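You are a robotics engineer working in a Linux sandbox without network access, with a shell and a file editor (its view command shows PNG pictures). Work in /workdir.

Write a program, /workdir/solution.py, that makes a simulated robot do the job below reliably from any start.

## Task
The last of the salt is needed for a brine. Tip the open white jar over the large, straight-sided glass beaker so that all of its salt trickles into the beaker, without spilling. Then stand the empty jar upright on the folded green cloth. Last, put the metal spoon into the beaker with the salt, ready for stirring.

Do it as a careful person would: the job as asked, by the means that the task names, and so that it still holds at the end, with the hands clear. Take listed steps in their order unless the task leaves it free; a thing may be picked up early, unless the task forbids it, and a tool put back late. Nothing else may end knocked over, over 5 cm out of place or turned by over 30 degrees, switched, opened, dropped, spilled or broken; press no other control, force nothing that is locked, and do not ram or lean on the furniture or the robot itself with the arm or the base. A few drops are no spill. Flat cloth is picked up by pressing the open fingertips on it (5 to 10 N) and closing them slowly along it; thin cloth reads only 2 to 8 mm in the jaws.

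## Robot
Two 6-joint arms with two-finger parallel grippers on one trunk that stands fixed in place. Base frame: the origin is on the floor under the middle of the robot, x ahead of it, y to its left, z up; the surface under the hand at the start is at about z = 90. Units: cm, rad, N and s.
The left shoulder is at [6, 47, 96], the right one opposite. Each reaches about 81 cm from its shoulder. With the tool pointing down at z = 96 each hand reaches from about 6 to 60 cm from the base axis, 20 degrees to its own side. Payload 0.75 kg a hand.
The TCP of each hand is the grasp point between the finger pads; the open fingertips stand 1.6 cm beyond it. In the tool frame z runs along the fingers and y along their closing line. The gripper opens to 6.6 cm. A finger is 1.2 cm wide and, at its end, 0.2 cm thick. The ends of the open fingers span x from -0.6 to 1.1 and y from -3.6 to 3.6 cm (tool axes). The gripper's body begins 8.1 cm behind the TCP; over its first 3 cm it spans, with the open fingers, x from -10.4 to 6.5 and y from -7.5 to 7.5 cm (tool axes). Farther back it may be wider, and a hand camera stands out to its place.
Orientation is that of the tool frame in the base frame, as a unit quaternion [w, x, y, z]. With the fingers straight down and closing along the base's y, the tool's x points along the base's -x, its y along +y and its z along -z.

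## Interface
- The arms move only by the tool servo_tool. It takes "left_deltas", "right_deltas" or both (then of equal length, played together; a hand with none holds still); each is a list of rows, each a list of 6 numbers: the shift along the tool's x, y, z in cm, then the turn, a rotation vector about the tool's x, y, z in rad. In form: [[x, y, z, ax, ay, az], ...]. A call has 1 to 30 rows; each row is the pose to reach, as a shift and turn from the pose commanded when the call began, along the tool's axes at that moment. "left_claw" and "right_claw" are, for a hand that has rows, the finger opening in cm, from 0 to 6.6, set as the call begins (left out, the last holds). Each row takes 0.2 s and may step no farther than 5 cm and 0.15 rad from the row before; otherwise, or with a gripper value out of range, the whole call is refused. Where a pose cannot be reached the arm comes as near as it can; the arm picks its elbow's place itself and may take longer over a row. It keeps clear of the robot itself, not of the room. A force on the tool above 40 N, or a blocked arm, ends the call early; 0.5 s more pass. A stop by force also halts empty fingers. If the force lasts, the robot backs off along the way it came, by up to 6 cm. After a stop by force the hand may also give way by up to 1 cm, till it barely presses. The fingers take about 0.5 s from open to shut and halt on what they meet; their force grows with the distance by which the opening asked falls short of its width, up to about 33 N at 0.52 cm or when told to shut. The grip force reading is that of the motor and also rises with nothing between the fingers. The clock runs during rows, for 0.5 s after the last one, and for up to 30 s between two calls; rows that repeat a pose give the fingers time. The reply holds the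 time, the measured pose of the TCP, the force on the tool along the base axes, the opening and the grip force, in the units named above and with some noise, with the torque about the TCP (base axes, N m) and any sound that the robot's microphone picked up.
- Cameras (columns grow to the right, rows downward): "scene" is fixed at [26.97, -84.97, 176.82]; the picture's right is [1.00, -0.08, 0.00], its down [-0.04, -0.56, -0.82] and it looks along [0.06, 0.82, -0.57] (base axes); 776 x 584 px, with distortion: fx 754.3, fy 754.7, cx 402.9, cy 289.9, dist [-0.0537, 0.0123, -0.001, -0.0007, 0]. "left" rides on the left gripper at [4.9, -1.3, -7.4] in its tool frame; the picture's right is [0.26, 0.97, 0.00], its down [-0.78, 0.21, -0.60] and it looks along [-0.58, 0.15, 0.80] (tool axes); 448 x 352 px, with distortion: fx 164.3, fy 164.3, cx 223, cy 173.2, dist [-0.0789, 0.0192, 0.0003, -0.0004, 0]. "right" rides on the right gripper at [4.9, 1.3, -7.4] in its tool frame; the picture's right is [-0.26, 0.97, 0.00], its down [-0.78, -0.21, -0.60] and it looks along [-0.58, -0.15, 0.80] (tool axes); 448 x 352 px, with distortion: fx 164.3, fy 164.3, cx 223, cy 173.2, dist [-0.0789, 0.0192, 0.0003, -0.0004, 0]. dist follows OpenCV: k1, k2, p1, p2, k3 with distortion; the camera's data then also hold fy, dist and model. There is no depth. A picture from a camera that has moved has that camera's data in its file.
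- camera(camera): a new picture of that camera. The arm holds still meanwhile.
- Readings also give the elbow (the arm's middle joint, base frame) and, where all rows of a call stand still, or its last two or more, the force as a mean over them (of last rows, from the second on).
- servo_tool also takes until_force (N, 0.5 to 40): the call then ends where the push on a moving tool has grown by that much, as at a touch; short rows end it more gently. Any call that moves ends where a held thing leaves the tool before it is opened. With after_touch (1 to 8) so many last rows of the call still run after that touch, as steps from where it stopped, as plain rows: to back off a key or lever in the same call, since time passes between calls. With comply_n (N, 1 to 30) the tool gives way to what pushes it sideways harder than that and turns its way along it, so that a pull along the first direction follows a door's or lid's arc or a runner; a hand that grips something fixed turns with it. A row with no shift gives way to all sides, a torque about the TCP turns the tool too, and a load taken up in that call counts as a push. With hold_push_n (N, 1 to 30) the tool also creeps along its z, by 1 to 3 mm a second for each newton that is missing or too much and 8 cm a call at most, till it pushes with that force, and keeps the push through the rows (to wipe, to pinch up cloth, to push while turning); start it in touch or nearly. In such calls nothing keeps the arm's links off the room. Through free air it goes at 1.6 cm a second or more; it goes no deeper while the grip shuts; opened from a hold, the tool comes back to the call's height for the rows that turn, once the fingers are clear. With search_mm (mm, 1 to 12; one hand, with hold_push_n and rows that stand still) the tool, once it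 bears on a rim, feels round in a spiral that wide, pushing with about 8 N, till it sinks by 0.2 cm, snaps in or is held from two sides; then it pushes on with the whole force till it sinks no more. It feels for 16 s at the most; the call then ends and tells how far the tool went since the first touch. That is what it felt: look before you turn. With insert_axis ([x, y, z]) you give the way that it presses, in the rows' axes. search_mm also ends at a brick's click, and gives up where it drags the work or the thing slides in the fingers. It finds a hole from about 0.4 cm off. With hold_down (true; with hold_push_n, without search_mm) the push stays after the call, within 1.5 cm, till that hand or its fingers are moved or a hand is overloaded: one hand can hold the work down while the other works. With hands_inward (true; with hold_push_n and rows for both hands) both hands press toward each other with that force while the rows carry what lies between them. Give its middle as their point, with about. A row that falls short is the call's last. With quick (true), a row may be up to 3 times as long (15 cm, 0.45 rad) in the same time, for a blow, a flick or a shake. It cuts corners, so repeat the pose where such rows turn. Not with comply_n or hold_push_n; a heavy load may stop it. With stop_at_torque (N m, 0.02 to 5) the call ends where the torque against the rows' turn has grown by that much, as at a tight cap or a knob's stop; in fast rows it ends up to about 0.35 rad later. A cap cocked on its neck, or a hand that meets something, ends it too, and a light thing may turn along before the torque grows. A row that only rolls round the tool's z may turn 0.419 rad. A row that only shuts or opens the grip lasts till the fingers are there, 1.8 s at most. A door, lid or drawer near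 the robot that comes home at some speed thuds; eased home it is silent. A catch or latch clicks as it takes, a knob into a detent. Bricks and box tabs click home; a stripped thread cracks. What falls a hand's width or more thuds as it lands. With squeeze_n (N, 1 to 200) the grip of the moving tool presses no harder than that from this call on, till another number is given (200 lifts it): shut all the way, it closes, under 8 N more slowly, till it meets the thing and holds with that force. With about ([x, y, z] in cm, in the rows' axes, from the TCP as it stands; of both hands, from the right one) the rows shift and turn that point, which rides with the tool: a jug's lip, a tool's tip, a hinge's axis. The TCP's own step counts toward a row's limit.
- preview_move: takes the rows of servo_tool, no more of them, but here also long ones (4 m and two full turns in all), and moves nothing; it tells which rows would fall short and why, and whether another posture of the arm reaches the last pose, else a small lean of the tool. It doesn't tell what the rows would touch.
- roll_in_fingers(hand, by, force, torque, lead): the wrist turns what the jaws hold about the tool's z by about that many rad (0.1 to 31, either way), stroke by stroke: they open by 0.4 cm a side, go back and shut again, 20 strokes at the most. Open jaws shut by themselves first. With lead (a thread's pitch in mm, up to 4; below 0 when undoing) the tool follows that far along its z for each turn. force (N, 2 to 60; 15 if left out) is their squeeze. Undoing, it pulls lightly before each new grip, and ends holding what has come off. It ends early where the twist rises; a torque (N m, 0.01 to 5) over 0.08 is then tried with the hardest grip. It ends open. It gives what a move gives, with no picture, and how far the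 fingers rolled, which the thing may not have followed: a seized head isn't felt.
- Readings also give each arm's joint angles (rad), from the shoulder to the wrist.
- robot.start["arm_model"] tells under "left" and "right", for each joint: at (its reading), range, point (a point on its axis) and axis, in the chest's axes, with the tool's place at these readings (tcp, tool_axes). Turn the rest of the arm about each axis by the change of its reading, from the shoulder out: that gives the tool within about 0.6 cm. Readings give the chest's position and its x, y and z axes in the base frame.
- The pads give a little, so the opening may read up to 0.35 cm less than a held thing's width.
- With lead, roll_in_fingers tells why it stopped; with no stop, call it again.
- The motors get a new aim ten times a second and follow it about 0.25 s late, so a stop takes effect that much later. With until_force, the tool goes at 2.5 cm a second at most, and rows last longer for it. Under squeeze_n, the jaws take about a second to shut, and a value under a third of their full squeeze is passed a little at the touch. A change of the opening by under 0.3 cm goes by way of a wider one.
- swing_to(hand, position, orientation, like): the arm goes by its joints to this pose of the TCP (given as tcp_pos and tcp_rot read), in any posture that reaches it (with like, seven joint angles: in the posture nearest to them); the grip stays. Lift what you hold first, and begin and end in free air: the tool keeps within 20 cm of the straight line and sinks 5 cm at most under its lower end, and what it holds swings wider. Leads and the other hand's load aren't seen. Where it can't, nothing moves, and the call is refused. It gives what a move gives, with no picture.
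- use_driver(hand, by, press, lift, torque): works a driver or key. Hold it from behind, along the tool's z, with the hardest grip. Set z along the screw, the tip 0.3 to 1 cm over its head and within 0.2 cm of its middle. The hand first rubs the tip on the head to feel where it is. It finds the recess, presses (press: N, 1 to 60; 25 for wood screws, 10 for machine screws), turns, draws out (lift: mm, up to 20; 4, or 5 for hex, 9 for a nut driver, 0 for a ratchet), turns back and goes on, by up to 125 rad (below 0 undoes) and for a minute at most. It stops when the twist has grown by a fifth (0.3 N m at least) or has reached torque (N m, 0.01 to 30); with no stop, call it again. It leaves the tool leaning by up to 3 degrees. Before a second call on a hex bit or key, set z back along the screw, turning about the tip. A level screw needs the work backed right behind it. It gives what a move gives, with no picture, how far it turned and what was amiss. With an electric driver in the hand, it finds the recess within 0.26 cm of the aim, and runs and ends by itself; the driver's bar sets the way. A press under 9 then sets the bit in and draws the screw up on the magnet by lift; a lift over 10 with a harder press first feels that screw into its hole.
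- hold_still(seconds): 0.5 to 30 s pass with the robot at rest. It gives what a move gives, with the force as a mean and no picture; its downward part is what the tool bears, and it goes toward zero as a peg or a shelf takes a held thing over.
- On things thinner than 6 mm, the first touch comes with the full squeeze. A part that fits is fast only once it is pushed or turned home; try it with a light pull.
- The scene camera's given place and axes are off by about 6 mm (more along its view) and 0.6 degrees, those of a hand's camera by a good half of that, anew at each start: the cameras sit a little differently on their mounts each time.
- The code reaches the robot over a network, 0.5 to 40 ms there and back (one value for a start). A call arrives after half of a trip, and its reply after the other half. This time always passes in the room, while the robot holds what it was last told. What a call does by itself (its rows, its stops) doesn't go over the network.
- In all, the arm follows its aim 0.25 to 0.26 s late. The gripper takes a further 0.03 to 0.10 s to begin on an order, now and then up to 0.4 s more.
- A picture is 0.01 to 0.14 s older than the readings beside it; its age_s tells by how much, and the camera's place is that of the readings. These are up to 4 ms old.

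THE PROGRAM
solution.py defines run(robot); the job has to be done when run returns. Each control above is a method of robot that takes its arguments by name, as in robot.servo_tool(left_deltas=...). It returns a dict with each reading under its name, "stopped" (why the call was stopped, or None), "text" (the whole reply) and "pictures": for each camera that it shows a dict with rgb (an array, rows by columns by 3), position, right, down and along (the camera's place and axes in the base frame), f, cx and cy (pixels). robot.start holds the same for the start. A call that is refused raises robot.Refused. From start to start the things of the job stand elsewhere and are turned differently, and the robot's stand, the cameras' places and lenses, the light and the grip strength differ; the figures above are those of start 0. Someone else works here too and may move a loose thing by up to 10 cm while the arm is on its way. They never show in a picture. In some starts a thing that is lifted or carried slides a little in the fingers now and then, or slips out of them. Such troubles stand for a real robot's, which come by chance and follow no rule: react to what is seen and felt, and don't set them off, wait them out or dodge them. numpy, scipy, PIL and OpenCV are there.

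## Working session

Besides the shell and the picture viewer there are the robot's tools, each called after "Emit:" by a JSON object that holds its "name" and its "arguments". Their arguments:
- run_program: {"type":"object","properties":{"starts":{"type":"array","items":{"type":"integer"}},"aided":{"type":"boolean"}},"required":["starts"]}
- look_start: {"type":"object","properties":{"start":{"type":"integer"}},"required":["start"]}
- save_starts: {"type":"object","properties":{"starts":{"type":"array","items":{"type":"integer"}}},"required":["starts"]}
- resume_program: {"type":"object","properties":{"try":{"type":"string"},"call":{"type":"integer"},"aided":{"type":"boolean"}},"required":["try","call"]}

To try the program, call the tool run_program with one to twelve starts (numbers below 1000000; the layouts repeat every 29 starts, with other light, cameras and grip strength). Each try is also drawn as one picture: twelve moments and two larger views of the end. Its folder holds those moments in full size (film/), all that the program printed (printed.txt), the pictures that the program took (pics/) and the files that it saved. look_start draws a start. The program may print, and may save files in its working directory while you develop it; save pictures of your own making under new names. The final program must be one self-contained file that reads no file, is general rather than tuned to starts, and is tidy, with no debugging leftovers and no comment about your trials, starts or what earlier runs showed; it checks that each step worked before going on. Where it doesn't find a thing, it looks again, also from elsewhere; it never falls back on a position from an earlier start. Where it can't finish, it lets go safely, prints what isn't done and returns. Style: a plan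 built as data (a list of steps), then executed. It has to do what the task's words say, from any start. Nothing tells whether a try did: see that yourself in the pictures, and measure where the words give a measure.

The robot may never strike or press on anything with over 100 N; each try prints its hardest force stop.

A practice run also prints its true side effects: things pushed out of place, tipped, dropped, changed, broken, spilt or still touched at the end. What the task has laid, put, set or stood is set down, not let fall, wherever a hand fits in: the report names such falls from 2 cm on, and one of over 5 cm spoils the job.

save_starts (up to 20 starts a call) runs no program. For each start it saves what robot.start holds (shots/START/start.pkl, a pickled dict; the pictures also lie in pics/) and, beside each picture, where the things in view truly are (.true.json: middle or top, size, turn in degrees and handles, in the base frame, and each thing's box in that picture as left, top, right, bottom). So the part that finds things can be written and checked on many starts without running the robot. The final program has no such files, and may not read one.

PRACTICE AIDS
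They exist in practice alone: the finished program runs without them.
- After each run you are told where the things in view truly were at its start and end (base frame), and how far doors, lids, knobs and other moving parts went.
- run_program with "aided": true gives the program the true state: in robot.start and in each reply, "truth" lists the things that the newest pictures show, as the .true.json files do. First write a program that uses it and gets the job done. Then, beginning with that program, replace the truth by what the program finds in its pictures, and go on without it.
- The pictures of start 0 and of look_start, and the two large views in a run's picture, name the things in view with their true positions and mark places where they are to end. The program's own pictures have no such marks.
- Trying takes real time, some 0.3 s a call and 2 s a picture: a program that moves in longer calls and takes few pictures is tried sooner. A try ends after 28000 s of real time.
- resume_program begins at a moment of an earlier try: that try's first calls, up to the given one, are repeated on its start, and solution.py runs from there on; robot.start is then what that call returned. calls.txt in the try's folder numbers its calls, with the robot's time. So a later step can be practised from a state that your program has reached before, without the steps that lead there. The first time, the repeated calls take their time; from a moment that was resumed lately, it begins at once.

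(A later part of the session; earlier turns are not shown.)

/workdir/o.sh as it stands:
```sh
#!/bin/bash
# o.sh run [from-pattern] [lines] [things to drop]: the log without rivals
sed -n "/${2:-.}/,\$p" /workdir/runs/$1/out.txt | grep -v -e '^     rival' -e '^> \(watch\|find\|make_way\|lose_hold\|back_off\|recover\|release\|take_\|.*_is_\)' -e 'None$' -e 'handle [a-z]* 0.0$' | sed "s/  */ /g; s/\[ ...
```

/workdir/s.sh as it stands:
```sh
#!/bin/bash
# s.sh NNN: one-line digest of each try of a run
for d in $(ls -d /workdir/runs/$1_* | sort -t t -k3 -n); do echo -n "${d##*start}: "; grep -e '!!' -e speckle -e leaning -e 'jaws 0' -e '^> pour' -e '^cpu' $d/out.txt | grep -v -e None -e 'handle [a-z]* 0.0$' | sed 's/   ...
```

Emit:
{"name": "run_program", "arguments": {"starts": [167,168,169,170,171,172,173,174,175,176,177,178]}}

```text
start 167: the program ran to its end; ended at 186 s after 122 calls; force stops 0; side effects: none; picture: runs/029_start167/film.png
truly, at the start (base frame, cm): salt jar middle [36.3, 8.1, 94.1], turned 46.0 degrees; large beaker middle [49.3, -6.7, 95.6], turned -5.0 degrees; folded cleaning cloth middle [54.8, 42.9, 91.0], turned -62.0 degrees; sample spoon middle [37.6, -9.6, 90.7], turned -56.0 degrees; analytical balance door middle [43.2, -40.2, 111.8], turned to 0.0 degrees (shut 0.0, open 100.0); analytical balance tare key middle [34.0, -45.0, 95.6], slid to -0.0 (shut 0.0, open 0.2); analytical balance middle [48.8, -40.0, 109.2], turned 0.0 degrees; analytical balance weighing pan middle [52.0, -40.0, 97.0], slid to -0.0 (shut 0.0, open 0.1); plastic beaker middle [44.0, -78.0, 95.6], turned 100.0 degrees
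truly, at the end (base frame, cm): salt jar middle [54.6, 43.0, 96.2], turned 94.0 degrees; large beaker middle [49.3, -6.7, 95.6], turned -5.0 degrees; folded cleaning cloth middle [54.8, 42.9, 91.0], turned -61.0 degrees; sample spoon middle [50.1, -6.5, 96.5], turned -155.0 degrees; analytical balance door middle [43.2, -40.2, 111.8], turned to 0.0 degrees (shut 0.0, open 100.0); analytical balance middle [48.8, -40.0, 109.2], turned 0.0 degrees; analytical balance weighing pan middle [52.0, -40.0, 97.0], slid to -0.0 (shut 0.0, open 0.1); lid middle [61.6, 10.0, 90.7], turned 0.0 degrees
truly, parts that move: analytical balance door turns from 0 (shut) to 100 (open) degrees: 0 at the start, 0 to 0 on the way, 0 at the end; analytical balance tare key slides from 0 (shut) to 2 (open) mm: -0 at the start, -0 to -0 on the way, -0 at the end; analytical balance weighing pan slides from 0 (shut) to 1 (open) mm: -0 at the start, -0 to -0 on the way, -0 at the end; standards drawer slides from 0 (shut) to 380 (open) mm: 0 at the start, 0 to 0 on the way, 0 at the end; archive drawer slides from 0 (shut) to 380 (open) mm: 0 at the start, 0 to 0 on the way, 0 at the end
Done: the salt and the spoon are in the beaker, and the jar stands on the cloth.

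start 168: the program ran to its end; ended at 271 s after 176 calls; force stops 0; side effects: none; picture: runs/029_start168/film.png
truly, at the start (base frame, cm): salt jar middle [41.3, 7.1, 94.1], turned 20.0 degrees; large beaker middle [50.9, -10.8, 95.6], turned 154.0 degrees; folded cleaning cloth middle [39.5, 37.7, 91.0], turned -14.0 degrees; sample spoon middle [34.9, -11.5, 90.7], turned 97.0 degrees; analytical balance door middle [38.2, -35.2, 111.8], turned to 0.0 degrees (shut 0.0, open 100.0); analytical balance tare key middle [29.0, -40.0, 95.6], slid to -0.0 (shut 0.0, open 0.2); plastic beaker middle [39.0, -73.0, 95.6], turned 100.0 degrees; analytical balance middle [43.8, -35.0, 109.2], turned 0.0 degrees; analytical balance weighing pan middle [47.0, -35.0, 97.0], slid to -0.0 (shut 0.0, open 0.1); standards drawer middle [41.5, 38.3, 74.7], slid to 0.0 (shut 0.0, open 38.0)
truly, at the end (base frame, cm): salt jar middle [39.3, 37.4, 96.2], turned 91.0 degrees; large beaker middle [50.9, -10.8, 95.6], turned 154.0 degrees; folded cleaning cloth middle [39.5, 37.7, 91.0], turned -14.0 degrees; sample spoon middle [51.6, -10.9, 96.5], turned -161.0 degrees; analytical balance door middle [38.2, -35.2, 111.8], turned to 0.0 degrees (shut 0.0, open 100.0); analytical balance middle [43.8, -35.0, 109.2], turned 0.0 degrees; analytical balance weighing pan middle [47.0, -35.0, 97.0], slid to -0.0 (shut 0.0, open 0.1); lid middle [53.0, 7.9, 90.7], turned 0.0 degrees; analytical balance tare key middle [29.0, -40.0, 95.6], slid to -0.0 (shut 0.0, open 0.2)
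truly, parts that move: analytical balance door turns from 0 (shut) to 100 (open) degrees: 0 at the start, 0 to 0 on the way, 0 at the end; analytical balance tare key slides from 0 (shut) to 2 (open) mm: -0 at the start, -0 to -0 on the way, -0 at the end; analytical balance weighing pan slides from 0 (shut) to 1 (open) mm: -0 at the start, -0 to -0 on the way, -0 at the end; standards drawer slides from 0 (shut) to 380 (open) mm: 0 at the start, 0 to 0 on the way, 0 at the end; archive drawer slides from 0 (shut) to 380 (open) mm: 0 at the start, 0 to 0 on the way, 0 at the end
To put the spoon into the beaker: the jaws shut to 0.0 cm, which doesn't fit the spoon.
Done: the salt and the spoon are in the beaker, and the jar stands on the cloth.

start 169: the program ran to its end; ended at 200 s after 131 calls; force stops 0; side effects: none; picture: runs/029_start169/film.png
truly, at the start (base frame, cm): salt jar middle [38.0, 21.1, 94.1], turned -117.0 degrees; large beaker middle [54.6, 1.8, 95.6], turned -16.0 degrees; folded cleaning cloth middle [46.7, 41.9, 91.0], turned 114.0 degrees; sample spoon middle [35.3, -9.9, 90.7], turned 83.0 degrees; analytical balance door middle [43.2, -40.2, 111.8], turned to 0.0 degrees (shut 0.0, open 100.0); analytical balance tare key middle [34.0, -45.0, 95.6], slid to -0.0 (shut 0.0, open 0.2); analytical balance middle [48.8, -40.0, 109.2], turned 0.0 degrees; analytical balance weighing pan middle [52.0, -40.0, 97.0], slid to -0.0 (shut 0.0, open 0.1); plastic beaker middle [44.0, -78.0, 95.6], turned 100.0 degrees
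truly, at the end (base frame, cm): salt jar middle [46.5, 41.3, 96.2], turned -24.0 degrees; large beaker middle [54.6, 1.8, 95.6], turned -16.0 degrees; folded cleaning cloth middle [46.7, 41.9, 91.0], turned 114.0 degrees; sample spoon middle [55.7, 2.4, 96.7], turned -131.0 degrees; lid middle [58.0, 19.1, 90.7], turned 0.0 degrees; analytical balance door middle [43.2, -40.2, 111.8], turned to 0.0 degrees (shut 0.0, open 100.0); standards drawer middle [46.5, 33.3, 74.7], slid to 0.0 (shut 0.0, open 38.0); analytical balance middle [48.8, -40.0, 109.2], turned 0.0 degrees; analytical balance weighing pan middle [52.0, -40.0, 97.0], slid to -0.0 (shut 0.0, open 0.1)
truly, parts that move: analytical balance door turns from 0 (shut) to 100 (open) degrees: 0 at the start, 0 to 0 on the way, 0 at the end; analytical balance tare key slides from 0 (shut) to 2 (open) mm: -0 at the start, -0 to -0 on the way, -0 at the end; analytical balance weighing pan slides from 0 (shut) to 1 (open) mm: -0 at the start, -0 to -0 on the way, -0 at the end; standards drawer slides from 0 (shut) to 380 (open) mm: 0 at the start, 0 to 0 on the way, 0 at the end; archive drawer slides from 0 (shut) to 380 (open) mm: 0 at the start, 0 to 0 on the way, 0 at the end
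Done: the salt and the spoon are in the beaker, and the jar stands on the cloth.

start 170: the program ran to its end; ended at 222 s after 147 calls; force stops 0; side effects: none; picture: runs/029_start170/film.png
truly, at the start (base frame, cm): salt jar middle [41.5, 4.1, 94.1], turned -105.0 degrees; large beaker middle [50.1, -10.4, 95.6], turned 46.0 degrees; folded cleaning cloth middle [43.7, 23.8, 91.0], turned -96.0 degrees; sample spoon middle [35.0, -18.2, 90.7], turned 0.0 degrees; analytical balance door middle [38.2, -35.2, 111.8], turned to 0.0 degrees (shut 0.0, open 100.0); analytical balance tare key middle [29.0, -40.0, 95.6], slid to -0.0 (shut 0.0, open 0.2); plastic beaker middle [39.0, -73.0, 95.6], turned 100.0 degrees; analytical balance middle [43.8, -35.0, 109.2], turned 0.0 degrees; analytical balance weighing pan middle [47.0, -35.0, 97.0], slid to -0.0 (shut 0.0, open 0.1); standards drawer middle [41.5, 38.3, 74.7], slid to 0.0 (shut 0.0, open 38.0)
truly, at the end (base frame, cm): salt jar middle [43.8, 23.4, 96.2], turned -56.0 degrees; large beaker middle [50.1, -10.4, 95.6], turned 46.0 degrees; folded cleaning cloth middle [43.7, 23.8, 91.0], turned -96.0 degrees; sample spoon middle [51.4, -10.4, 96.7], turned -157.0 degrees; analytical balance door middle [38.2, -35.2, 111.8], turned to 0.0 degrees (shut 0.0, open 100.0); lid middle [53.0, 5.8, 90.7], turned 0.0 degrees; analytical balance middle [43.8, -35.0, 109.2], turned 0.0 degrees; analytical balance tare key middle [29.0, -40.0, 95.6], slid to -0.0 (shut 0.0, open 0.2); analytical balance weighing pan middle [47.0, -35.0, 97.0], slid to -0.0 (shut 0.0, open 0.1)
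truly, parts that move: analytical balance door turns from 0 (shut) to 100 (open) degrees: 0 at the start, 0 to 0 on the way, 0 at the end; analytical balance tare key slides from 0 (shut) to 2 (open) mm: -0 at the start, -0 to -0 on the way, -0 at the end; analytical balance weighing pan slides from 0 (shut) to 1 (open) mm: -0 at the start, -0 to -0 on the way, -0 at the end; standards drawer slides from 0 (shut) to 380 (open) mm: 0 at the start, 0 to 0 on the way, 0 at the end; archive drawer slides from 0 (shut) to 380 (open) mm: 0 at the start, 0 to 0 on the way, 0 at the end
Done: the salt and the spoon are in the beaker, and the jar stands on the cloth.

start 171: the program ran to its end; ended at 191 s after 123 calls; force stops 0; side effects: none; picture: runs/029_start171/film.png
truly, at the start (base frame, cm): salt jar middle [36.6, 25.9, 94.1], turned 87.0 degrees; large beaker middle [48.9, 1.0, 95.6], turned 46.0 degrees; folded cleaning cloth middle [30.9, 44.8, 91.0], turned 87.0 degrees; sample spoon middle [35.8, 5.3, 90.7], turned -101.0 degrees; analytical balance door middle [38.2, -25.2, 111.8], turned to 0.0 degrees (shut 0.0, open 100.0); analytical balance tare key middle [29.0, -30.0, 95.6], slid to -0.0 (shut 0.0, open 0.2); plastic beaker middle [39.0, -63.0, 95.6], turned 100.0 degrees; analytical balance middle [43.8, -25.0, 109.2], turned 0.0 degrees; analytical balance weighing pan middle [47.0, -25.0, 97.0], slid to -0.0 (shut 0.0, open 0.1); standards drawer middle [41.5, 48.3, 74.7], slid to 0.0 (shut 0.0, open 38.0); lid middle [53.0, 18.1, 90.7], turned 0.0 degrees
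truly, at the end (base frame, cm): salt jar middle [30.4, 43.7, 96.2], turned -136.0 degrees; large beaker middle [48.9, 1.0, 95.6], turned 46.0 degrees; folded cleaning cloth middle [30.9, 44.8, 91.0], turned 87.0 degrees; sample spoon middle [49.9, -0.6, 96.9], turned 157.0 degrees; analytical balance door middle [38.2, -25.2, 111.8], turned to 0.0 degrees (shut 0.0, open 100.0); analytical balance middle [43.8, -25.0, 109.2], turned 0.0 degrees; analytical balance tare key middle [29.0, -30.0, 95.6], slid to -0.0 (shut 0.0, open 0.2); analytical balance weighing pan middle [47.0, -25.0, 97.0], slid to -0.0 (shut 0.0, open 0.1); lid middle [53.0, 18.1, 90.7], turned 0.0 degrees; archive drawer middle [41.5, -11.5, 74.7], slid to 0.0 (shut 0.0, open 38.0)
truly, parts that move: analytical balance door turns from 0 (shut) to 100 (open) degrees: 0 at the start, 0 to 0 on the way, 0 at the end; analytical balance tare key slides from 0 (shut) to 2 (open) mm: -0 at the start, -0 to -0 on the way, -0 at the end; analytical balance weighing pan slides from 0 (shut) to 1 (open) mm: -0 at the start, -0 to -0 on the way, -0 at the end; standards drawer slides from 0 (shut) to 380 (open) mm: 0 at the start, 0 to 0 on the way, 0 at the end; archive drawer slides from 0 (shut) to 380 (open) mm: 0 at the start, 0 to 0 on the way, 0 at the end
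Done: the salt and the spoon are in the beaker, and the jar stands on the cloth.

start 172: the program ran to its end; ended at 213 s after 139 calls; force stops 0; side effects: none; picture: runs/029_start172/film.png
truly, at the start (base frame, cm): salt jar middle [34.9, 4.0, 94.1], turned -171.0 degrees; large beaker middle [46.2, -6.4, 95.6], turned -10.0 degrees; folded cleaning cloth middle [32.9, 33.3, 91.0], turned -75.0 degrees; sample spoon middle [34.9, -13.0, 90.7], turned 76.0 degrees; analytical balance door middle [38.2, -40.2, 111.8], turned to 0.0 degrees (shut 0.0, open 100.0); analytical balance tare key middle [29.0, -45.0, 95.6], slid to -0.0 (shut 0.0, open 0.2); analytical balance middle [43.8, -40.0, 109.2], turned 0.0 degrees; analytical balance weighing pan middle [47.0, -40.0, 97.0], slid to -0.0 (shut 0.0, open 0.1); plastic beaker middle [39.0, -78.0, 95.6], turned 100.0 degrees; standards drawer middle [41.5, 33.3, 74.7], slid to 0.0 (shut 0.0, open 38.0)
truly, at the end (base frame, cm): salt jar middle [32.9, 33.3, 96.2], turned -96.0 degrees; large beaker middle [46.2, -6.4, 95.6], turned -10.0 degrees; folded cleaning cloth middle [32.9, 33.3, 91.0], turned -75.0 degrees; sample spoon middle [47.9, -5.5, 97.7], turned -152.0 degrees; analytical balance door middle [38.2, -40.2, 111.8], turned to 0.0 degrees (shut 0.0, open 100.0); analytical balance middle [43.8, -40.0, 109.2], turned 0.0 degrees; lid middle [53.0, 4.1, 90.7], turned 0.0 degrees; analytical balance weighing pan middle [47.0, -40.0, 97.0], slid to -0.0 (shut 0.0, open 0.1); analytical balance tare key middle [29.0, -45.0, 95.6], slid to -0.0 (shut 0.0, open 0.2)
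truly, parts that move: analytical balance door turns from 0 (shut) to 100 (open) degrees: 0 at the start, 0 to 0 on the way, 0 at the end; analytical balance tare key slides from 0 (shut) to 2 (open) mm: -0 at the start, -0 to -0 on the way, -0 at the end; analytical balance weighing pan slides from 0 (shut) to 1 (open) mm: -0 at the start, -0 to -0 on the way, -0 at the end; standards drawer slides from 0 (shut) to 380 (open) mm: 0 at the start, 0 to 0 on the way, 0 at the end; archive drawer slides from 0 (shut) to 380 (open) mm: 0 at the start, 0 to 0 on the way, 0 at the end
Done: the salt and the spoon are in the beaker, and the jar stands on the cloth.

start 173: the program ran to its end; ended at 196 s after 128 calls; force stops 0; side effects: none; picture: runs/029_start173/film.png
truly, at the start (base frame, cm): salt jar middle [35.9, 5.1, 94.1], turned 105.0 degrees; large beaker middle [46.1, -7.8, 95.6], turned -162.0 degrees; folded cleaning cloth middle [45.0, 25.4, 91.0], turned -127.0 degrees; sample spoon middle [30.6, -9.2, 90.7], turned 62.0 degrees; analytical balance door middle [38.2, -35.2, 111.8], turned to 0.0 degrees (shut 0.0, open 100.0); analytical balance tare key middle [29.0, -40.0, 95.6], slid to -0.0 (shut 0.0, open 0.2); plastic beaker middle [39.0, -73.0, 95.6], turned 100.0 degrees; analytical balance middle [43.8, -35.0, 109.2], turned 0.0 degrees; analytical balance weighing pan middle [47.0, -35.0, 97.0], slid to -0.0 (shut 0.0, open 0.1); standards drawer middle [41.5, 38.3, 74.7], slid to 0.0 (shut 0.0, open 38.0)
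truly, at the end (base frame, cm): salt jar middle [44.9, 25.1, 96.2], turned 153.0 degrees; large beaker middle [46.1, -7.8, 95.6], turned -162.0 degrees; folded cleaning cloth middle [45.0, 25.4, 91.0], turned -127.0 degrees; sample spoon middle [47.9, -7.2, 97.5], turned -167.0 degrees; analytical balance door middle [38.2, -35.2, 111.8], turned to 0.0 degrees (shut 0.0, open 100.0); analytical balance middle [43.8, -35.0, 109.2], turned 0.0 degrees; analytical balance tare key middle [29.0, -40.0, 95.6], slid to -0.0 (shut 0.0, open 0.2); analytical balance weighing pan middle [47.0, -35.0, 97.0], slid to -0.0 (shut 0.0, open 0.1); lid middle [53.0, 3.5, 90.7], turned 0.0 degrees
truly, parts that move: analytical balance door turns from 0 (shut) to 100 (open) degrees: 0 at the start, 0 to 0 on the way, 0 at the end; analytical balance tare key slides from 0 (shut) to 2 (open) mm: -0 at the start, -0 to -0 on the way, -0 at the end; analytical balance weighing pan slides from 0 (shut) to 1 (open) mm: -0 at the start, -0 to -0 on the way, -0 at the end; standards drawer slides from 0 (shut) to 380 (open) mm: 0 at the start, 0 to 0 on the way, 0 at the end; archive drawer slides from 0 (shut) to 380 (open) mm: 0 at the start, 0 to 0 on the way, 0 at the end
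Done: the salt and the spoon are in the beaker, and the jar stands on the cloth.

start 174: the program ran to its end; ended at 250 s after 164 calls; force stops 0; side effects: none; picture: runs/029_start174/film.png
truly, at the start (base frame, cm): salt jar middle [38.0, 25.0, 94.1], turned 26.0 degrees; large beaker middle [52.4, 7.1, 95.6], turned 95.0 degrees; folded cleaning cloth middle [34.5, 45.9, 91.0], turned -2.0 degrees; sample spoon middle [32.1, -2.5, 90.7], turned 4.0 degrees; analytical balance door middle [38.2, -40.2, 111.8], turned to 0.0 degrees (shut 0.0, open 100.0); analytical balance tare key middle [29.0, -45.0, 95.6], slid to -0.0 (shut 0.0, open 0.2); analytical balance middle [43.8, -40.0, 109.2], turned 0.0 degrees; plastic beaker middle [39.0, -78.0, 95.6], turned 100.0 degrees; lid middle [53.0, 21.9, 90.7], turned 0.0 degrees
truly, at the end (base frame, cm): salt jar middle [34.5, 46.4, 96.2], turned 136.0 degrees; large beaker middle [52.4, 7.1, 95.6], turned 95.0 degrees; folded cleaning cloth middle [34.5, 45.9, 91.0], turned -2.0 degrees; sample spoon middle [53.1, 6.3, 96.5], turned 176.0 degrees; lid middle [53.0, 21.9, 90.7], turned 0.0 degrees; analytical balance middle [43.8, -40.0, 109.2], turned 0.0 degrees
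truly, parts that move: analytical balance door turns from 0 (shut) to 100 (open) degrees: 0 at the start, 0 to 0 on the way, 0 at the end; analytical balance tare key slides from 0 (shut) to 2 (open) mm: -0 at the start, -0 to -0 on the way, -0 at the end; analytical balance weighing pan slides from 0 (shut) to 1 (open) mm: -0 at the start, -0 to -0 on the way, -0 at the end; archive drawer slides from 0 (shut) to 380 (open) mm: 0 at the start, 0 to 0 on the way, 0 at the end; standards drawer slides from 0 (shut) to 380 (open) mm: 0 at the start, 0 to 0 on the way, 0 at the end
To put the spoon into the beaker: the left arm did not get there: stopped in row 21 (left hand): the held thing left the tool; the commanded pose is now the measured one.
Done: the salt and the spoon are in the beaker, and the jar stands on the cloth.

start 175: the program ran to its end; ended at 291 s after 188 calls; force stops 0; side effects: none; picture: runs/029_start175/film.png
truly, at the start (base frame, cm): salt jar middle [36.0, 23.4, 94.1], turned -103.0 degrees; large beaker middle [56.6, 4.4, 95.6], turned -6.0 degrees; folded cleaning cloth middle [53.1, 43.3, 91.0], turned 22.0 degrees; sample spoon middle [46.6, -11.9, 90.7], turned 119.0 degrees; analytical balance door middle [43.2, -40.2, 111.8], turned to 0.0 degrees (shut 0.0, open 100.0); analytical balance tare key middle [34.0, -45.0, 95.6], slid to -0.0 (shut 0.0, open 0.2); analytical balance middle [48.8, -40.0, 109.2], turned 0.0 degrees; analytical balance weighing pan middle [52.0, -40.0, 97.0], slid to -0.0 (shut 0.0, open 0.1); plastic beaker middle [44.0, -78.0, 95.6], turned 100.0 degrees; lid middle [58.0, 23.0, 90.7], turned 0.0 degrees
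truly, at the end (base frame, cm): salt jar middle [53.0, 43.4, 96.2], turned -43.0 degrees; large beaker middle [56.6, 4.4, 95.6], turned -6.0 degrees; folded cleaning cloth middle [53.1, 43.3, 91.0], turned 22.0 degrees; sample spoon middle [57.2, 2.4, 97.0], turned 136.0 degrees; analytical balance door middle [43.2, -40.2, 111.8], turned to 0.0 degrees (shut 0.0, open 100.0); lid middle [58.0, 23.0, 90.7], turned 0.0 degrees; analytical balance middle [48.8, -40.0, 109.2], turned 0.0 degrees; analytical balance weighing pan middle [52.0, -40.0, 97.0], slid to -0.0 (shut 0.0, open 0.1)
truly, parts that move: analytical balance door turns from 0 (shut) to 100 (open) degrees: 0 at the start, 0 to 0 on the way, 0 at the end; analytical balance tare key slides from 0 (shut) to 2 (open) mm: -0 at the start, -0 to -0 on the way, -0 at the end; analytical balance weighing pan slides from 0 (shut) to 1 (open) mm: -0 at the start, -0 to -0 on the way, -0 at the end; standards drawer slides from 0 (shut) to 380 (open) mm: 0 at the start, 0 to 0 on the way, 0 at the end; archive drawer slides from 0 (shut) to 380 (open) mm: 0 at the start, 0 to 0 on the way, 0 at the end
To put the spoon into the beaker: the spoon has slipped out of the fingers.
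Done: the salt and the spoon are in the beaker, and the jar stands on the cloth.

start 176: the program ran to its end; ended at 317 s after 213 calls; force stops 0; side effects: none; picture: runs/029_start176/film.png
truly, at the start (base frame, cm): salt jar middle [44.4, 19.4, 94.1], turned 123.0 degrees; large beaker middle [55.7, -4.9, 95.6], turned 100.0 degrees; folded cleaning cloth middle [48.4, 38.3, 91.0], turned -160.0 degrees; sample spoon middle [36.8, -11.9, 90.7], turned 132.0 degrees; analytical balance door middle [43.2, -35.2, 111.8], turned to 0.0 degrees (shut 0.0, open 100.0); analytical balance tare key middle [34.0, -40.0, 95.6], slid to -0.0 (shut 0.0, open 0.2); analytical balance middle [48.8, -35.0, 109.2], turned 0.0 degrees; analytical balance weighing pan middle [52.0, -35.0, 97.0], slid to -0.0 (shut 0.0, open 0.1); plastic beaker middle [44.0, -73.0, 95.6], turned 100.0 degrees
truly, at the end (base frame, cm): salt jar middle [48.3, 37.8, 96.2], turned -175.0 degrees; large beaker middle [55.7, -4.9, 95.6], turned 100.0 degrees; folded cleaning cloth middle [48.4, 38.3, 91.0], turned -160.0 degrees; sample spoon middle [57.5, -3.6, 97.2], turned -140.0 degrees; analytical balance door middle [43.2, -35.2, 111.8], turned to 0.0 degrees (shut 0.0, open 100.0); analytical balance middle [48.8, -35.0, 109.2], turned 0.0 degrees; lid middle [58.0, 5.0, 90.7], turned 0.0 degrees; analytical balance weighing pan middle [52.0, -35.0, 97.0], slid to -0.0 (shut 0.0, open 0.1); analytical balance tare key middle [34.0, -40.0, 95.6], slid to -0.0 (shut 0.0, open 0.2)
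truly, parts that move: analytical balance door turns from 0 (shut) to 100 (open) degrees: 0 at the start, 0 to 0 on the way, 0 at the end; analytical balance tare key slides from 0 (shut) to 2 (open) mm: -0 at the start, -0 to -0 on the way, -0 at the end; analytical balance weighing pan slides from 0 (shut) to 1 (open) mm: -0 at the start, -0 to -0 on the way, -0 at the end; standards drawer slides from 0 (shut) to 380 (open) mm: 0 at the start, 0 to 0 on the way, 0 at the end; archive drawer slides from 0 (shut) to 380 (open) mm: 0 at the start, 0 to 0 on the way, 0 at the end
To put the spoon into the beaker: the spoon or the beaker is no longer where it was.
To put the spoon into the beaker: the right arm did not get there: stopped in row 9 (right hand): the held thing left the tool; the commanded pose is now the measured one.
Done: the salt and the spoon are in the beaker, and the jar stands on the cloth.

start 177: the program ran to its end; ended at 344 s after 246 calls; force stops 0; side effects: none; picture: runs/029_start177/film.png
truly, at the start (base frame, cm): salt jar middle [47.5, 11.7, 94.1], turned -178.0 degrees; large beaker middle [63.1, -9.1, 95.6], turned 128.0 degrees; folded cleaning cloth middle [54.9, 34.5, 91.0], turned 145.0 degrees; sample spoon middle [46.1, -7.7, 90.7], turned -127.0 degrees; analytical balance door middle [48.2, -40.2, 111.8], turned to 0.0 degrees (shut 0.0, open 100.0); analytical balance tare key middle [39.0, -45.0, 95.6], slid to -0.0 (shut 0.0, open 0.2); analytical balance middle [53.8, -40.0, 109.2], turned 0.0 degrees; analytical balance weighing pan middle [57.0, -40.0, 97.0], slid to -0.0 (shut 0.0, open 0.1)
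truly, at the end (base frame, cm): salt jar middle [54.7, 33.5, 96.2], turned -178.0 degrees; large beaker middle [63.1, -9.1, 95.6], turned 128.0 degrees; folded cleaning cloth middle [54.9, 34.5, 91.0], turned 145.0 degrees; sample spoon middle [65.2, -9.1, 97.0], turned -157.0 degrees; analytical balance door middle [48.2, -40.2, 111.8], turned to 0.0 degrees (shut 0.0, open 100.0); analytical balance middle [53.8, -40.0, 109.2], turned 0.0 degrees; analytical balance tare key middle [39.0, -45.0, 95.6], slid to -0.0 (shut 0.0, open 0.2); lid middle [66.3, 10.0, 90.7], turned 0.0 degrees; analytical balance weighing pan middle [57.0, -40.0, 97.0], slid to -0.0 (shut 0.0, open 0.1)
truly, parts that move: analytical balance door turns from 0 (shut) to 100 (open) degrees: 0 at the start, 0 to 0 on the way, 0 at the end; analytical balance tare key slides from 0 (shut) to 2 (open) mm: -0 at the start, -0 to -0 on the way, -0 at the end; analytical balance weighing pan slides from 0 (shut) to 1 (open) mm: -0 at the start, -0 to -0 on the way, -0 at the end; standards drawer slides from 0 (shut) to 380 (open) mm: 0 at the start, 0 to 0 on the way, 0 at the end; archive drawer slides from 0 (shut) to 380 (open) mm: 0 at the start, 0 to 0 on the way, 0 at the end
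Done: the salt and the spoon are in the beaker, and the jar stands on the cloth.

start 178: the program ran to its end; ended at 193 s after 123 calls; force stops 0; side effects: none; picture: runs/029_start178/film.png
truly, at the start (base frame, cm): salt jar middle [41.3, 18.2, 94.1], turned -104.0 degrees; large beaker middle [35.7, 3.7, 95.6], turned 101.0 degrees; folded cleaning cloth middle [49.9, 46.7, 91.0], turned 33.0 degrees; sample spoon middle [37.8, -6.7, 90.7], turned 15.0 degrees; analytical balance door middle [43.2, -35.2, 111.8], turned to 0.0 degrees (shut 0.0, open 100.0); analytical balance tare key middle [34.0, -40.0, 95.6], slid to -0.0 (shut 0.0, open 0.2); analytical balance middle [48.8, -35.0, 109.2], turned 0.0 degrees; analytical balance weighing pan middle [52.0, -35.0, 97.0], slid to -0.0 (shut 0.0, open 0.1); plastic beaker middle [44.0, -73.0, 95.6], turned 100.0 degrees
truly, at the end (base frame, cm): salt jar middle [49.5, 46.3, 96.2], turned -27.0 degrees; large beaker middle [35.7, 3.7, 95.6], turned 101.0 degrees; folded cleaning cloth middle [49.9, 46.7, 91.0], turned 33.0 degrees; sample spoon middle [37.7, 4.0, 97.0], turned -159.0 degrees; analytical balance door middle [43.2, -35.2, 111.8], turned to 0.0 degrees (shut 0.0, open 100.0); lid middle [54.7, 15.0, 90.7], turned 0.0 degrees; analytical balance middle [48.8, -35.0, 109.2], turned 0.0 degrees
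truly, parts that move: analytical balance door turns from 0 (shut) to 100 (open) degrees: 0 at the start, 0 to 0 on the way, 0 at the end; analytical balance tare key slides from 0 (shut) to 2 (open) mm: -0 at the start, -0 to -0 on the way, -0 at the end; analytical balance weighing pan slides from 0 (shut) to 1 (open) mm: -0 at the start, -0 to -0 on the way, -0 at the end; standards drawer slides from 0 (shut) to 380 (open) mm: 0 at the start, 0 to 0 on the way, 0 at the end; archive drawer slides from 0 (shut) to 380 (open) mm: 0 at the start, 0 to 0 on the way, 0 at the end
Done: the salt and the spoon are in the beaker, and the jar stands on the cloth.
```

```bash
cd /workdir; ./s.sh 029; Q=1 ./o.sh 029_start177 '' 120 | cut -c1-200 | grep -v '^ look\|rival' | head -80
```

```text
167: w6.05 P sps9.15 spl1.01 w0.68 hh0.68 cpu25 
168: w6.03 P sps10.12 spl0.74 w0.0 !jaws shut to 0.0 cm, which doesn't fit the spoon w0.64 hh0.7 cpu40 
169: w5.96 P sps6.61 spl0.76 w0.68 hh0.73 cpu30 
170: w6.11 P spr4.93 spl0.9 w0.73 hh0.76 cpu46 
171: w6.06 P sps13.63 spl0.75 w0.66 hh0.56 cpu24 
172: w6.13 P sps7.95 spl1.07 w0.68 hh0.71 cpu29 
173: w6.02 P spr7.32 spl0.89 w0.66 hh0.79 cpu28 
174: w6.15 P sps8.88 spl0.89 w0.66 !stop 21 (left hand): the held thing left the tool w0.71 hh0.68 cpu41 
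175: w6.1 P sps8.01 spl0.75 w0.49 w0.63 !spoon has slipped out of the fingers w0.65 hh0.62 cpu38 
176: w6.12 P sps6.42 spl0.91 !spoon or the beaker moved w0.26 w0.68 !stop 9 (right hand): the held thing left the tool w0.66 hh0.7 cpu50 
177: w6.03 P spl9.55 nw w5.91 spl0.95 w0.49 w0.67 hh0.78 cpu52 
178: w6.01 P sps9.16 spl0.95 w0.7 hh0.68 cpu25 
> knows_bench
> survey
 l 3.9 [31.9 28.8 112.4] q [-0.74 -0.32 1.73 0.21 1.45 -0.65]
 l 6.9 [26. 14.5 116.8] q [-1.18 -0.24 1.58 0.33 1.28 -0.58]
 l 10.1 [34.1 11.9 112.] q [-0.77 -0.21 1.89 -0.53 0.61 0.67]
 l 12.5 [40.4 16. 117.3] q [-0.51 0.05 1.3 -0.56 1.32 0.9]
 l 18.1 [41.8 16. 106.2] q [-0.71 0. 1.68 -0. 0.84 0.01]
 r 24.2 [54.8 -14.2 108.1] q [0.59 0.41 1.04 0. 1.07 0.]
> knows_bench
 style right 1.2 [-1. 0.52 0.]
> hold_jar right
> pick_up_jar right
 l 27.1 [47.7 16.2 116.] q [-0.49 0.1 1.33 -0.48 1.01 0.67]
 r 32.5 [44. 3.8 100.8] q [0.8 0.49 1.63 -0.88 -0.56 0.72]
 r 35.8 [45.6 8.1 98.3] q [0.84 0.65 1.43 -0.88 -0.5 0.75]
 r 38.1 [46.7 11. 98.3] q [0.86 0.75 1.25 -0.97 -0.44 0.86]
> grip right jar 
 jaws 0 6.03 33.3
 r 42.0 [46.7 10.9 101.3] q [0.86 0.7 1.23 -1.13 -0.39 1.03]
> pour
 style right 1.3 [-1. 0.52 0.]
 r 48.6 [61. -13.8 111.4] q [0.65 0.37 1.33 -1.06 0.41 0.83]
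> check_over_beaker jar 
 r 52.8 [62.1 -11.8 107.7] q [0.69 0.56 1.02 -0.68 0.73 -0.42]
 r 55.2 [62.3 -12.3 108.1] q [0.68 0.55 1.02 -0.7 0.74 -0.41]
 r 61.5 [62. -9.7 106.4] q [0.73 0.56 1.18 -1.16 0.55 -0.91]
 r 70.7 [60.7 -8.8 105.2] q [0.73 0.57 1.47 -2.41 0.65 -0.5]
 r 81.8 [61.2 -13.7 112.] q [0.65 0.37 1.32 -1.07 0.4 0.82]
 l 85.5 [53.5 -0.3 102.9] q [-0.78 0.6 1.03 0.01 0.63 -0.]
 speckle left 9.55
> hold_jar left
> put_jar_aside left
 l 93.0 [33.5 -0.7 110.4] q [-1.05 0.34 1.04 -0. 1.24 0.]
 l 98.3 [40.2 -0. 106.5] q [-0.94 0.44 1.02 -0. 1.15 0.]
!! the left arm has no clear way there
 l 102.5 [33.8 -2.1 105.6] q [-1.22 0.38 1.21 0.54 1.09 -0.94]
 l 107.8 [44.4 1.8 103.6] q [-0.72 0.48 1.12 -0.52 1.05 0.9]
> set_jar_down 
 r 117.6 [51.2 -13.2 101.3] q [0.78 0.29 1.95 0.72 -0.62 -0.55]
 r 121.0 [51.2 -13.5 99.6] q [0.78 0.32 1.97 0.68 -0.68 -0.49]
 r 122.7 [51.2 -13.3 98.6] q [0.78 0.35 1.98 0.66 -0.7 -0.47]
 r 124.2 [51.1 -13.3 98.5] q [0.78 0.35 1.98 0.65 -0.71 -0.46]
 r 125.7 [51.1 -13.3 98.3] q [0.78 0.36 1.98 0.64 -0.71 -0.45]
 r 127.2 [51.2 -13.3 98.2] q [0.78 0.36 1.98 0.63 -0.72 -0.44]
 r 128.8 [51.2 -13.4 98.2] q [0.78 0.36 1.98 0.64 -0.73 -0.44]
 jaws 6.6 6.61 0.1
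 r 132.1 [51.2 -13.4 101.1] q [0.78 0.29 1.96 0.71 -0.65 -0.53]
 r 134.0 [49. -14.1 106.1] q [0.81 0.14 1.99 0.87 -0.58 -0.7]
> pick_up_jar left
 r 138.5 [38.6 -17.6 108.5] q [0.97 -0.19 2.01 2.16 -0.67 -1.89]
 l 143.7 [48.1 -5.2 100.8] q [-0.8 0.58 1.47 0.79 -0.44 -0.69]
 l 147.4 [49.8 -9.3 98.5] q [-0.83 0.75 1.24 0.85 -0.38 -0.76]
 l 148.9 [50.1 -9.3 98.6] q [-0.83 0.76 1.23 0.84 -0.38 -0.76]
 l 150.5 [49.9 -9.3 98.] q [-0.83 0.76 1.24 0.85 -0.37 -0.76]
 l 152.0 [50.1 -9.3 98.6] q [-0.83 0.76 1.23 0.84 -0.38 -0.75]
 l 153.8 [49.9 -9.4 98.] q [-0.83 0.76 1.24 0.84 -0.38 -0.76]
 l 155.3 [50. -9.3 98.4] q [-0.83 0.76 1.23 0.83 -0.38 -0.75]
 l 156.9 [49.9 -9.3 98.] q [-0.83 0.76 1.24 0.83 -0.38 -0.75]
 l 158.4 [50. -9.4 98.6] q [-0.83 0.76 1.23 0.83 -0.38 -0.75]
 l 160.3 [50. -9.4 98.2] q [-0.83 0.76 1.23 0.84 -0.39 -0.76]
 l 162.5 [51.2 -12.1 98.5] q [-0.85 0.87 1.02 1.03 -0.31 -0.97]
 l 164.2 [51.4 -12. 98.] q [-0.85 0.87 1.02 1.04 -0.31 -0.97]
 l 165.7 [51.4 -12. 98.2] q [-0.85 0.87 1.02 1.01 -0.31 -0.95]
 l 167.2 [51.3 -12. 98.1] q [-0.85 0.87 1.02 1.05 -0.31 -0.99]
> grip left jar 
 jaws 0 5.91 32.8
 l 171.2 [51.4 -12. 101.6] q [-0.85 0.83 0.99 1.29 -0.27 -1.24]
> stand_jar
> set_jar_down cloth
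 l 178.3 [53.3 33.9 102.9] q [-0.27 0.03 2.26 -0. -0.56 0.01]
 l 181.2 [53.4 33.9 101.3] q [-0.27 0.06 2.27 -0.01 -0.59 0.01]
 l 182.8 [53.5 33.6 101.6] q [-0.27 0.06 2.26 0.01 -0.58 -0.]
 l 184.7 [53.5 33.7 100.5] q [-0.27 0.09 2.28 0. -0.63 -0.]
 l 186.2 [53.5 33.6 100.3] q [-0.28 0.1 2.28 -0.01 -0.64 0.]
 l 187.7 [53.5 33.6 100.2] q [-0.27 0.1 2.28 -0. -0.64 -0.]
 l 189.2 [53.5 33.6 100.2] q [-0.27 0.1 2.28 0. -0.65 -0.]
 jaws 6.6 6.61 0.1
 l 193.7 [53.6 33.5 103.6] q [-0.27 0.02 2.24 0.01 -0.53 -0.01]
 l 195.6 [50.4 34.5 107.4] q [-0.27 -0.16 2.3 0.02 -0.41 -0.01]
 l 204.8 [52.6 35.1 104.9] q [-0.18 0.24 1.32 -0.18 1.33 -2.51]
```

View /workdir/runs/029_start177/film.png

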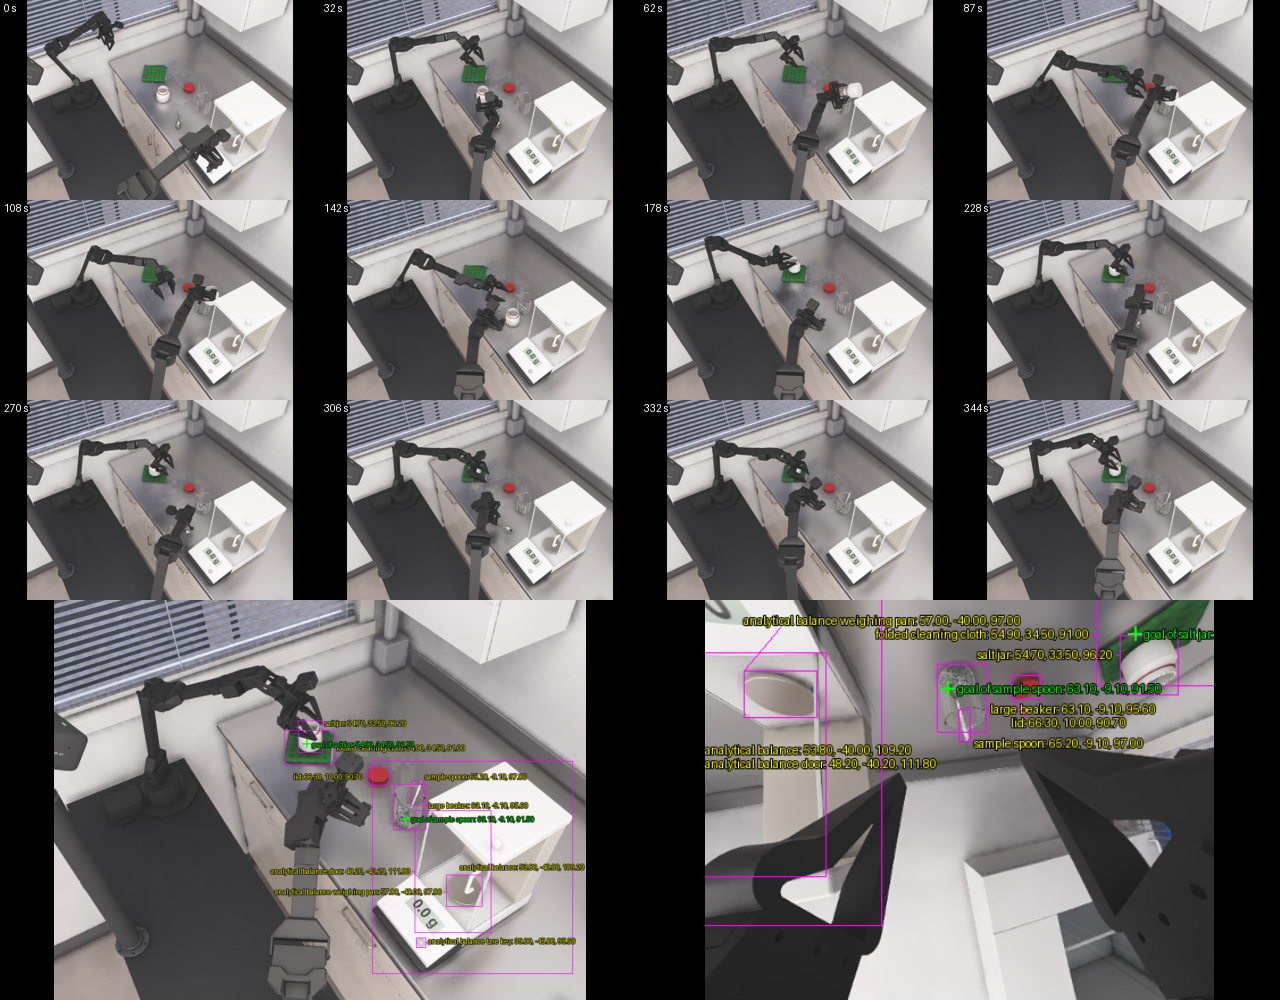

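```bash
cd /workdir && ./o.sh 029_start168 'pick_up_spoon' 45 JB | cut -c1-200; cat dev/sh.py
```

```text
> pick_up_spoon
 look #89 slr 5.1s 
 r 140.2 [28.1 -24.3 114.8]
 look #93 slr 5.4s | S26 [34.6 -11.7 90.7] s0.52 r0.61 
 l 153.6 [40.7 12.6 108.3]
 jaws 2.8 2.78 0.0
 r 159.3 [34.6 -13.1 96.9]
 look #99 slr 1.0s | S26 [34.5 -11.9 90.7] s0.49 l0.42 r0.64 
 r 162.5 [34.6 -13. 93.2]
 r 164.2 [34.6 -13. 92.1]
 r 165.8 [34.5 -13. 92.]
 r 167.3 [34.7 -13.1 91.6]
 r 168.8 [34.6 -12.9 91.6]
 r 170.4 [34.6 -13. 91.3]
 r 171.9 [34.6 -13. 91.3]
 r 173.4 [34.7 -13. 91.3]
 r 175.0 [34.7 -13.1 91.3]
 r 176.5 [34.6 -13. 91.3]
 look #111 sr 1.4s | S26 [34.4 -11.9 90.7] 
 jaws 1.6 1.61 0.2
 r 181.0 [34.5 -13.1 91.4]
> grip right spoon 
 jaws 0 0.0 26.3
!! the jaws shut to 0.0 cm, which doesn't fit the spoon
 r 184.2 [34.5 -13. 91.7]
 jaws 2.8 2.79 0.0
 r 187.7 [34.7 -13.8 94.9]
 r 189.8 [34.8 -15.1 101.9]
 jaws 6.6 6.61 0.1
> pick_up_spoon
 look #122 slr 1.9s | S28 [29.1 -16.7 90.7] s0.60 r0.53 
 l 197.5 [40.7 12.5 108.4]
 jaws 2.8 2.78 0.1
 r 206.7 [29.7 -20.1 96.5]
 look #129 slr 0.8s | S28 [29.1 -16.6 90.7] s0.63 r0.59 
 r 209.7 [29.9 -19.8 93.1]
 r 211.6 [29.9 -19.8 92.1]
 r 213.2 [29.8 -19.8 91.8]
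 r 214.7 [29.8 -19.8 91.6]
 r 216.2 [29.8 -19.8 91.5]
 r 217.8 [29.9 -19.8 91.5]
 r 219.3 [29.9 -19.8 91.5]
 r 220.8 [29.9 -19.8 91.6]
 look #139 sr 0.6s | S28 [29. -16.5 90.7] s0.64 r0.44 
 jaws 1.6 1.67 3.1
import sys,pickle; sys.path.insert(0,'dev'); from viz import *
log=pickle.load(open(sys.argv[1]+'/log.pkl','rb')); S=float(sys.argv[2]); ims=[]
for k in eval(sys.argv[4]):
    n,a,r=log[k]
    if n!='camera': continue
    p=r['pictures'][a['camera']]; im=p['rgb']
    if a['camera']=='scene':
        prev=[x[2] for x in log[:k] if isinstance(x[2],dict) and 'left_tcp_pos' in x[2]][-1]; side=sys.argv[5] if len(sys.argv)>5 else 'left'
        u=proj(p,np.array(prev[side+'_tcp_pos'])-[0,0,4]); l,t=int(np.clip(u[0]-112,0,776-224)),int(np.clip(u[1]-88,0,584-176)); im=cv2.resize(im[t:t+176,l:l+224],None,fx=2,fy=2,interpolation=cv2.INTER_CUBIC)
    im=cv2.resize(im,None,fx=S,fy=S,interpolation=cv2.INTER_CUBIC); cv2.putText(im,f'{k} {a["camera"]}',(4,im.shape[0]-6),0,.5,(255,255,0)); ims.append(im)
tile(ims,int(sys.argv[3]),'pics/v.png')
```

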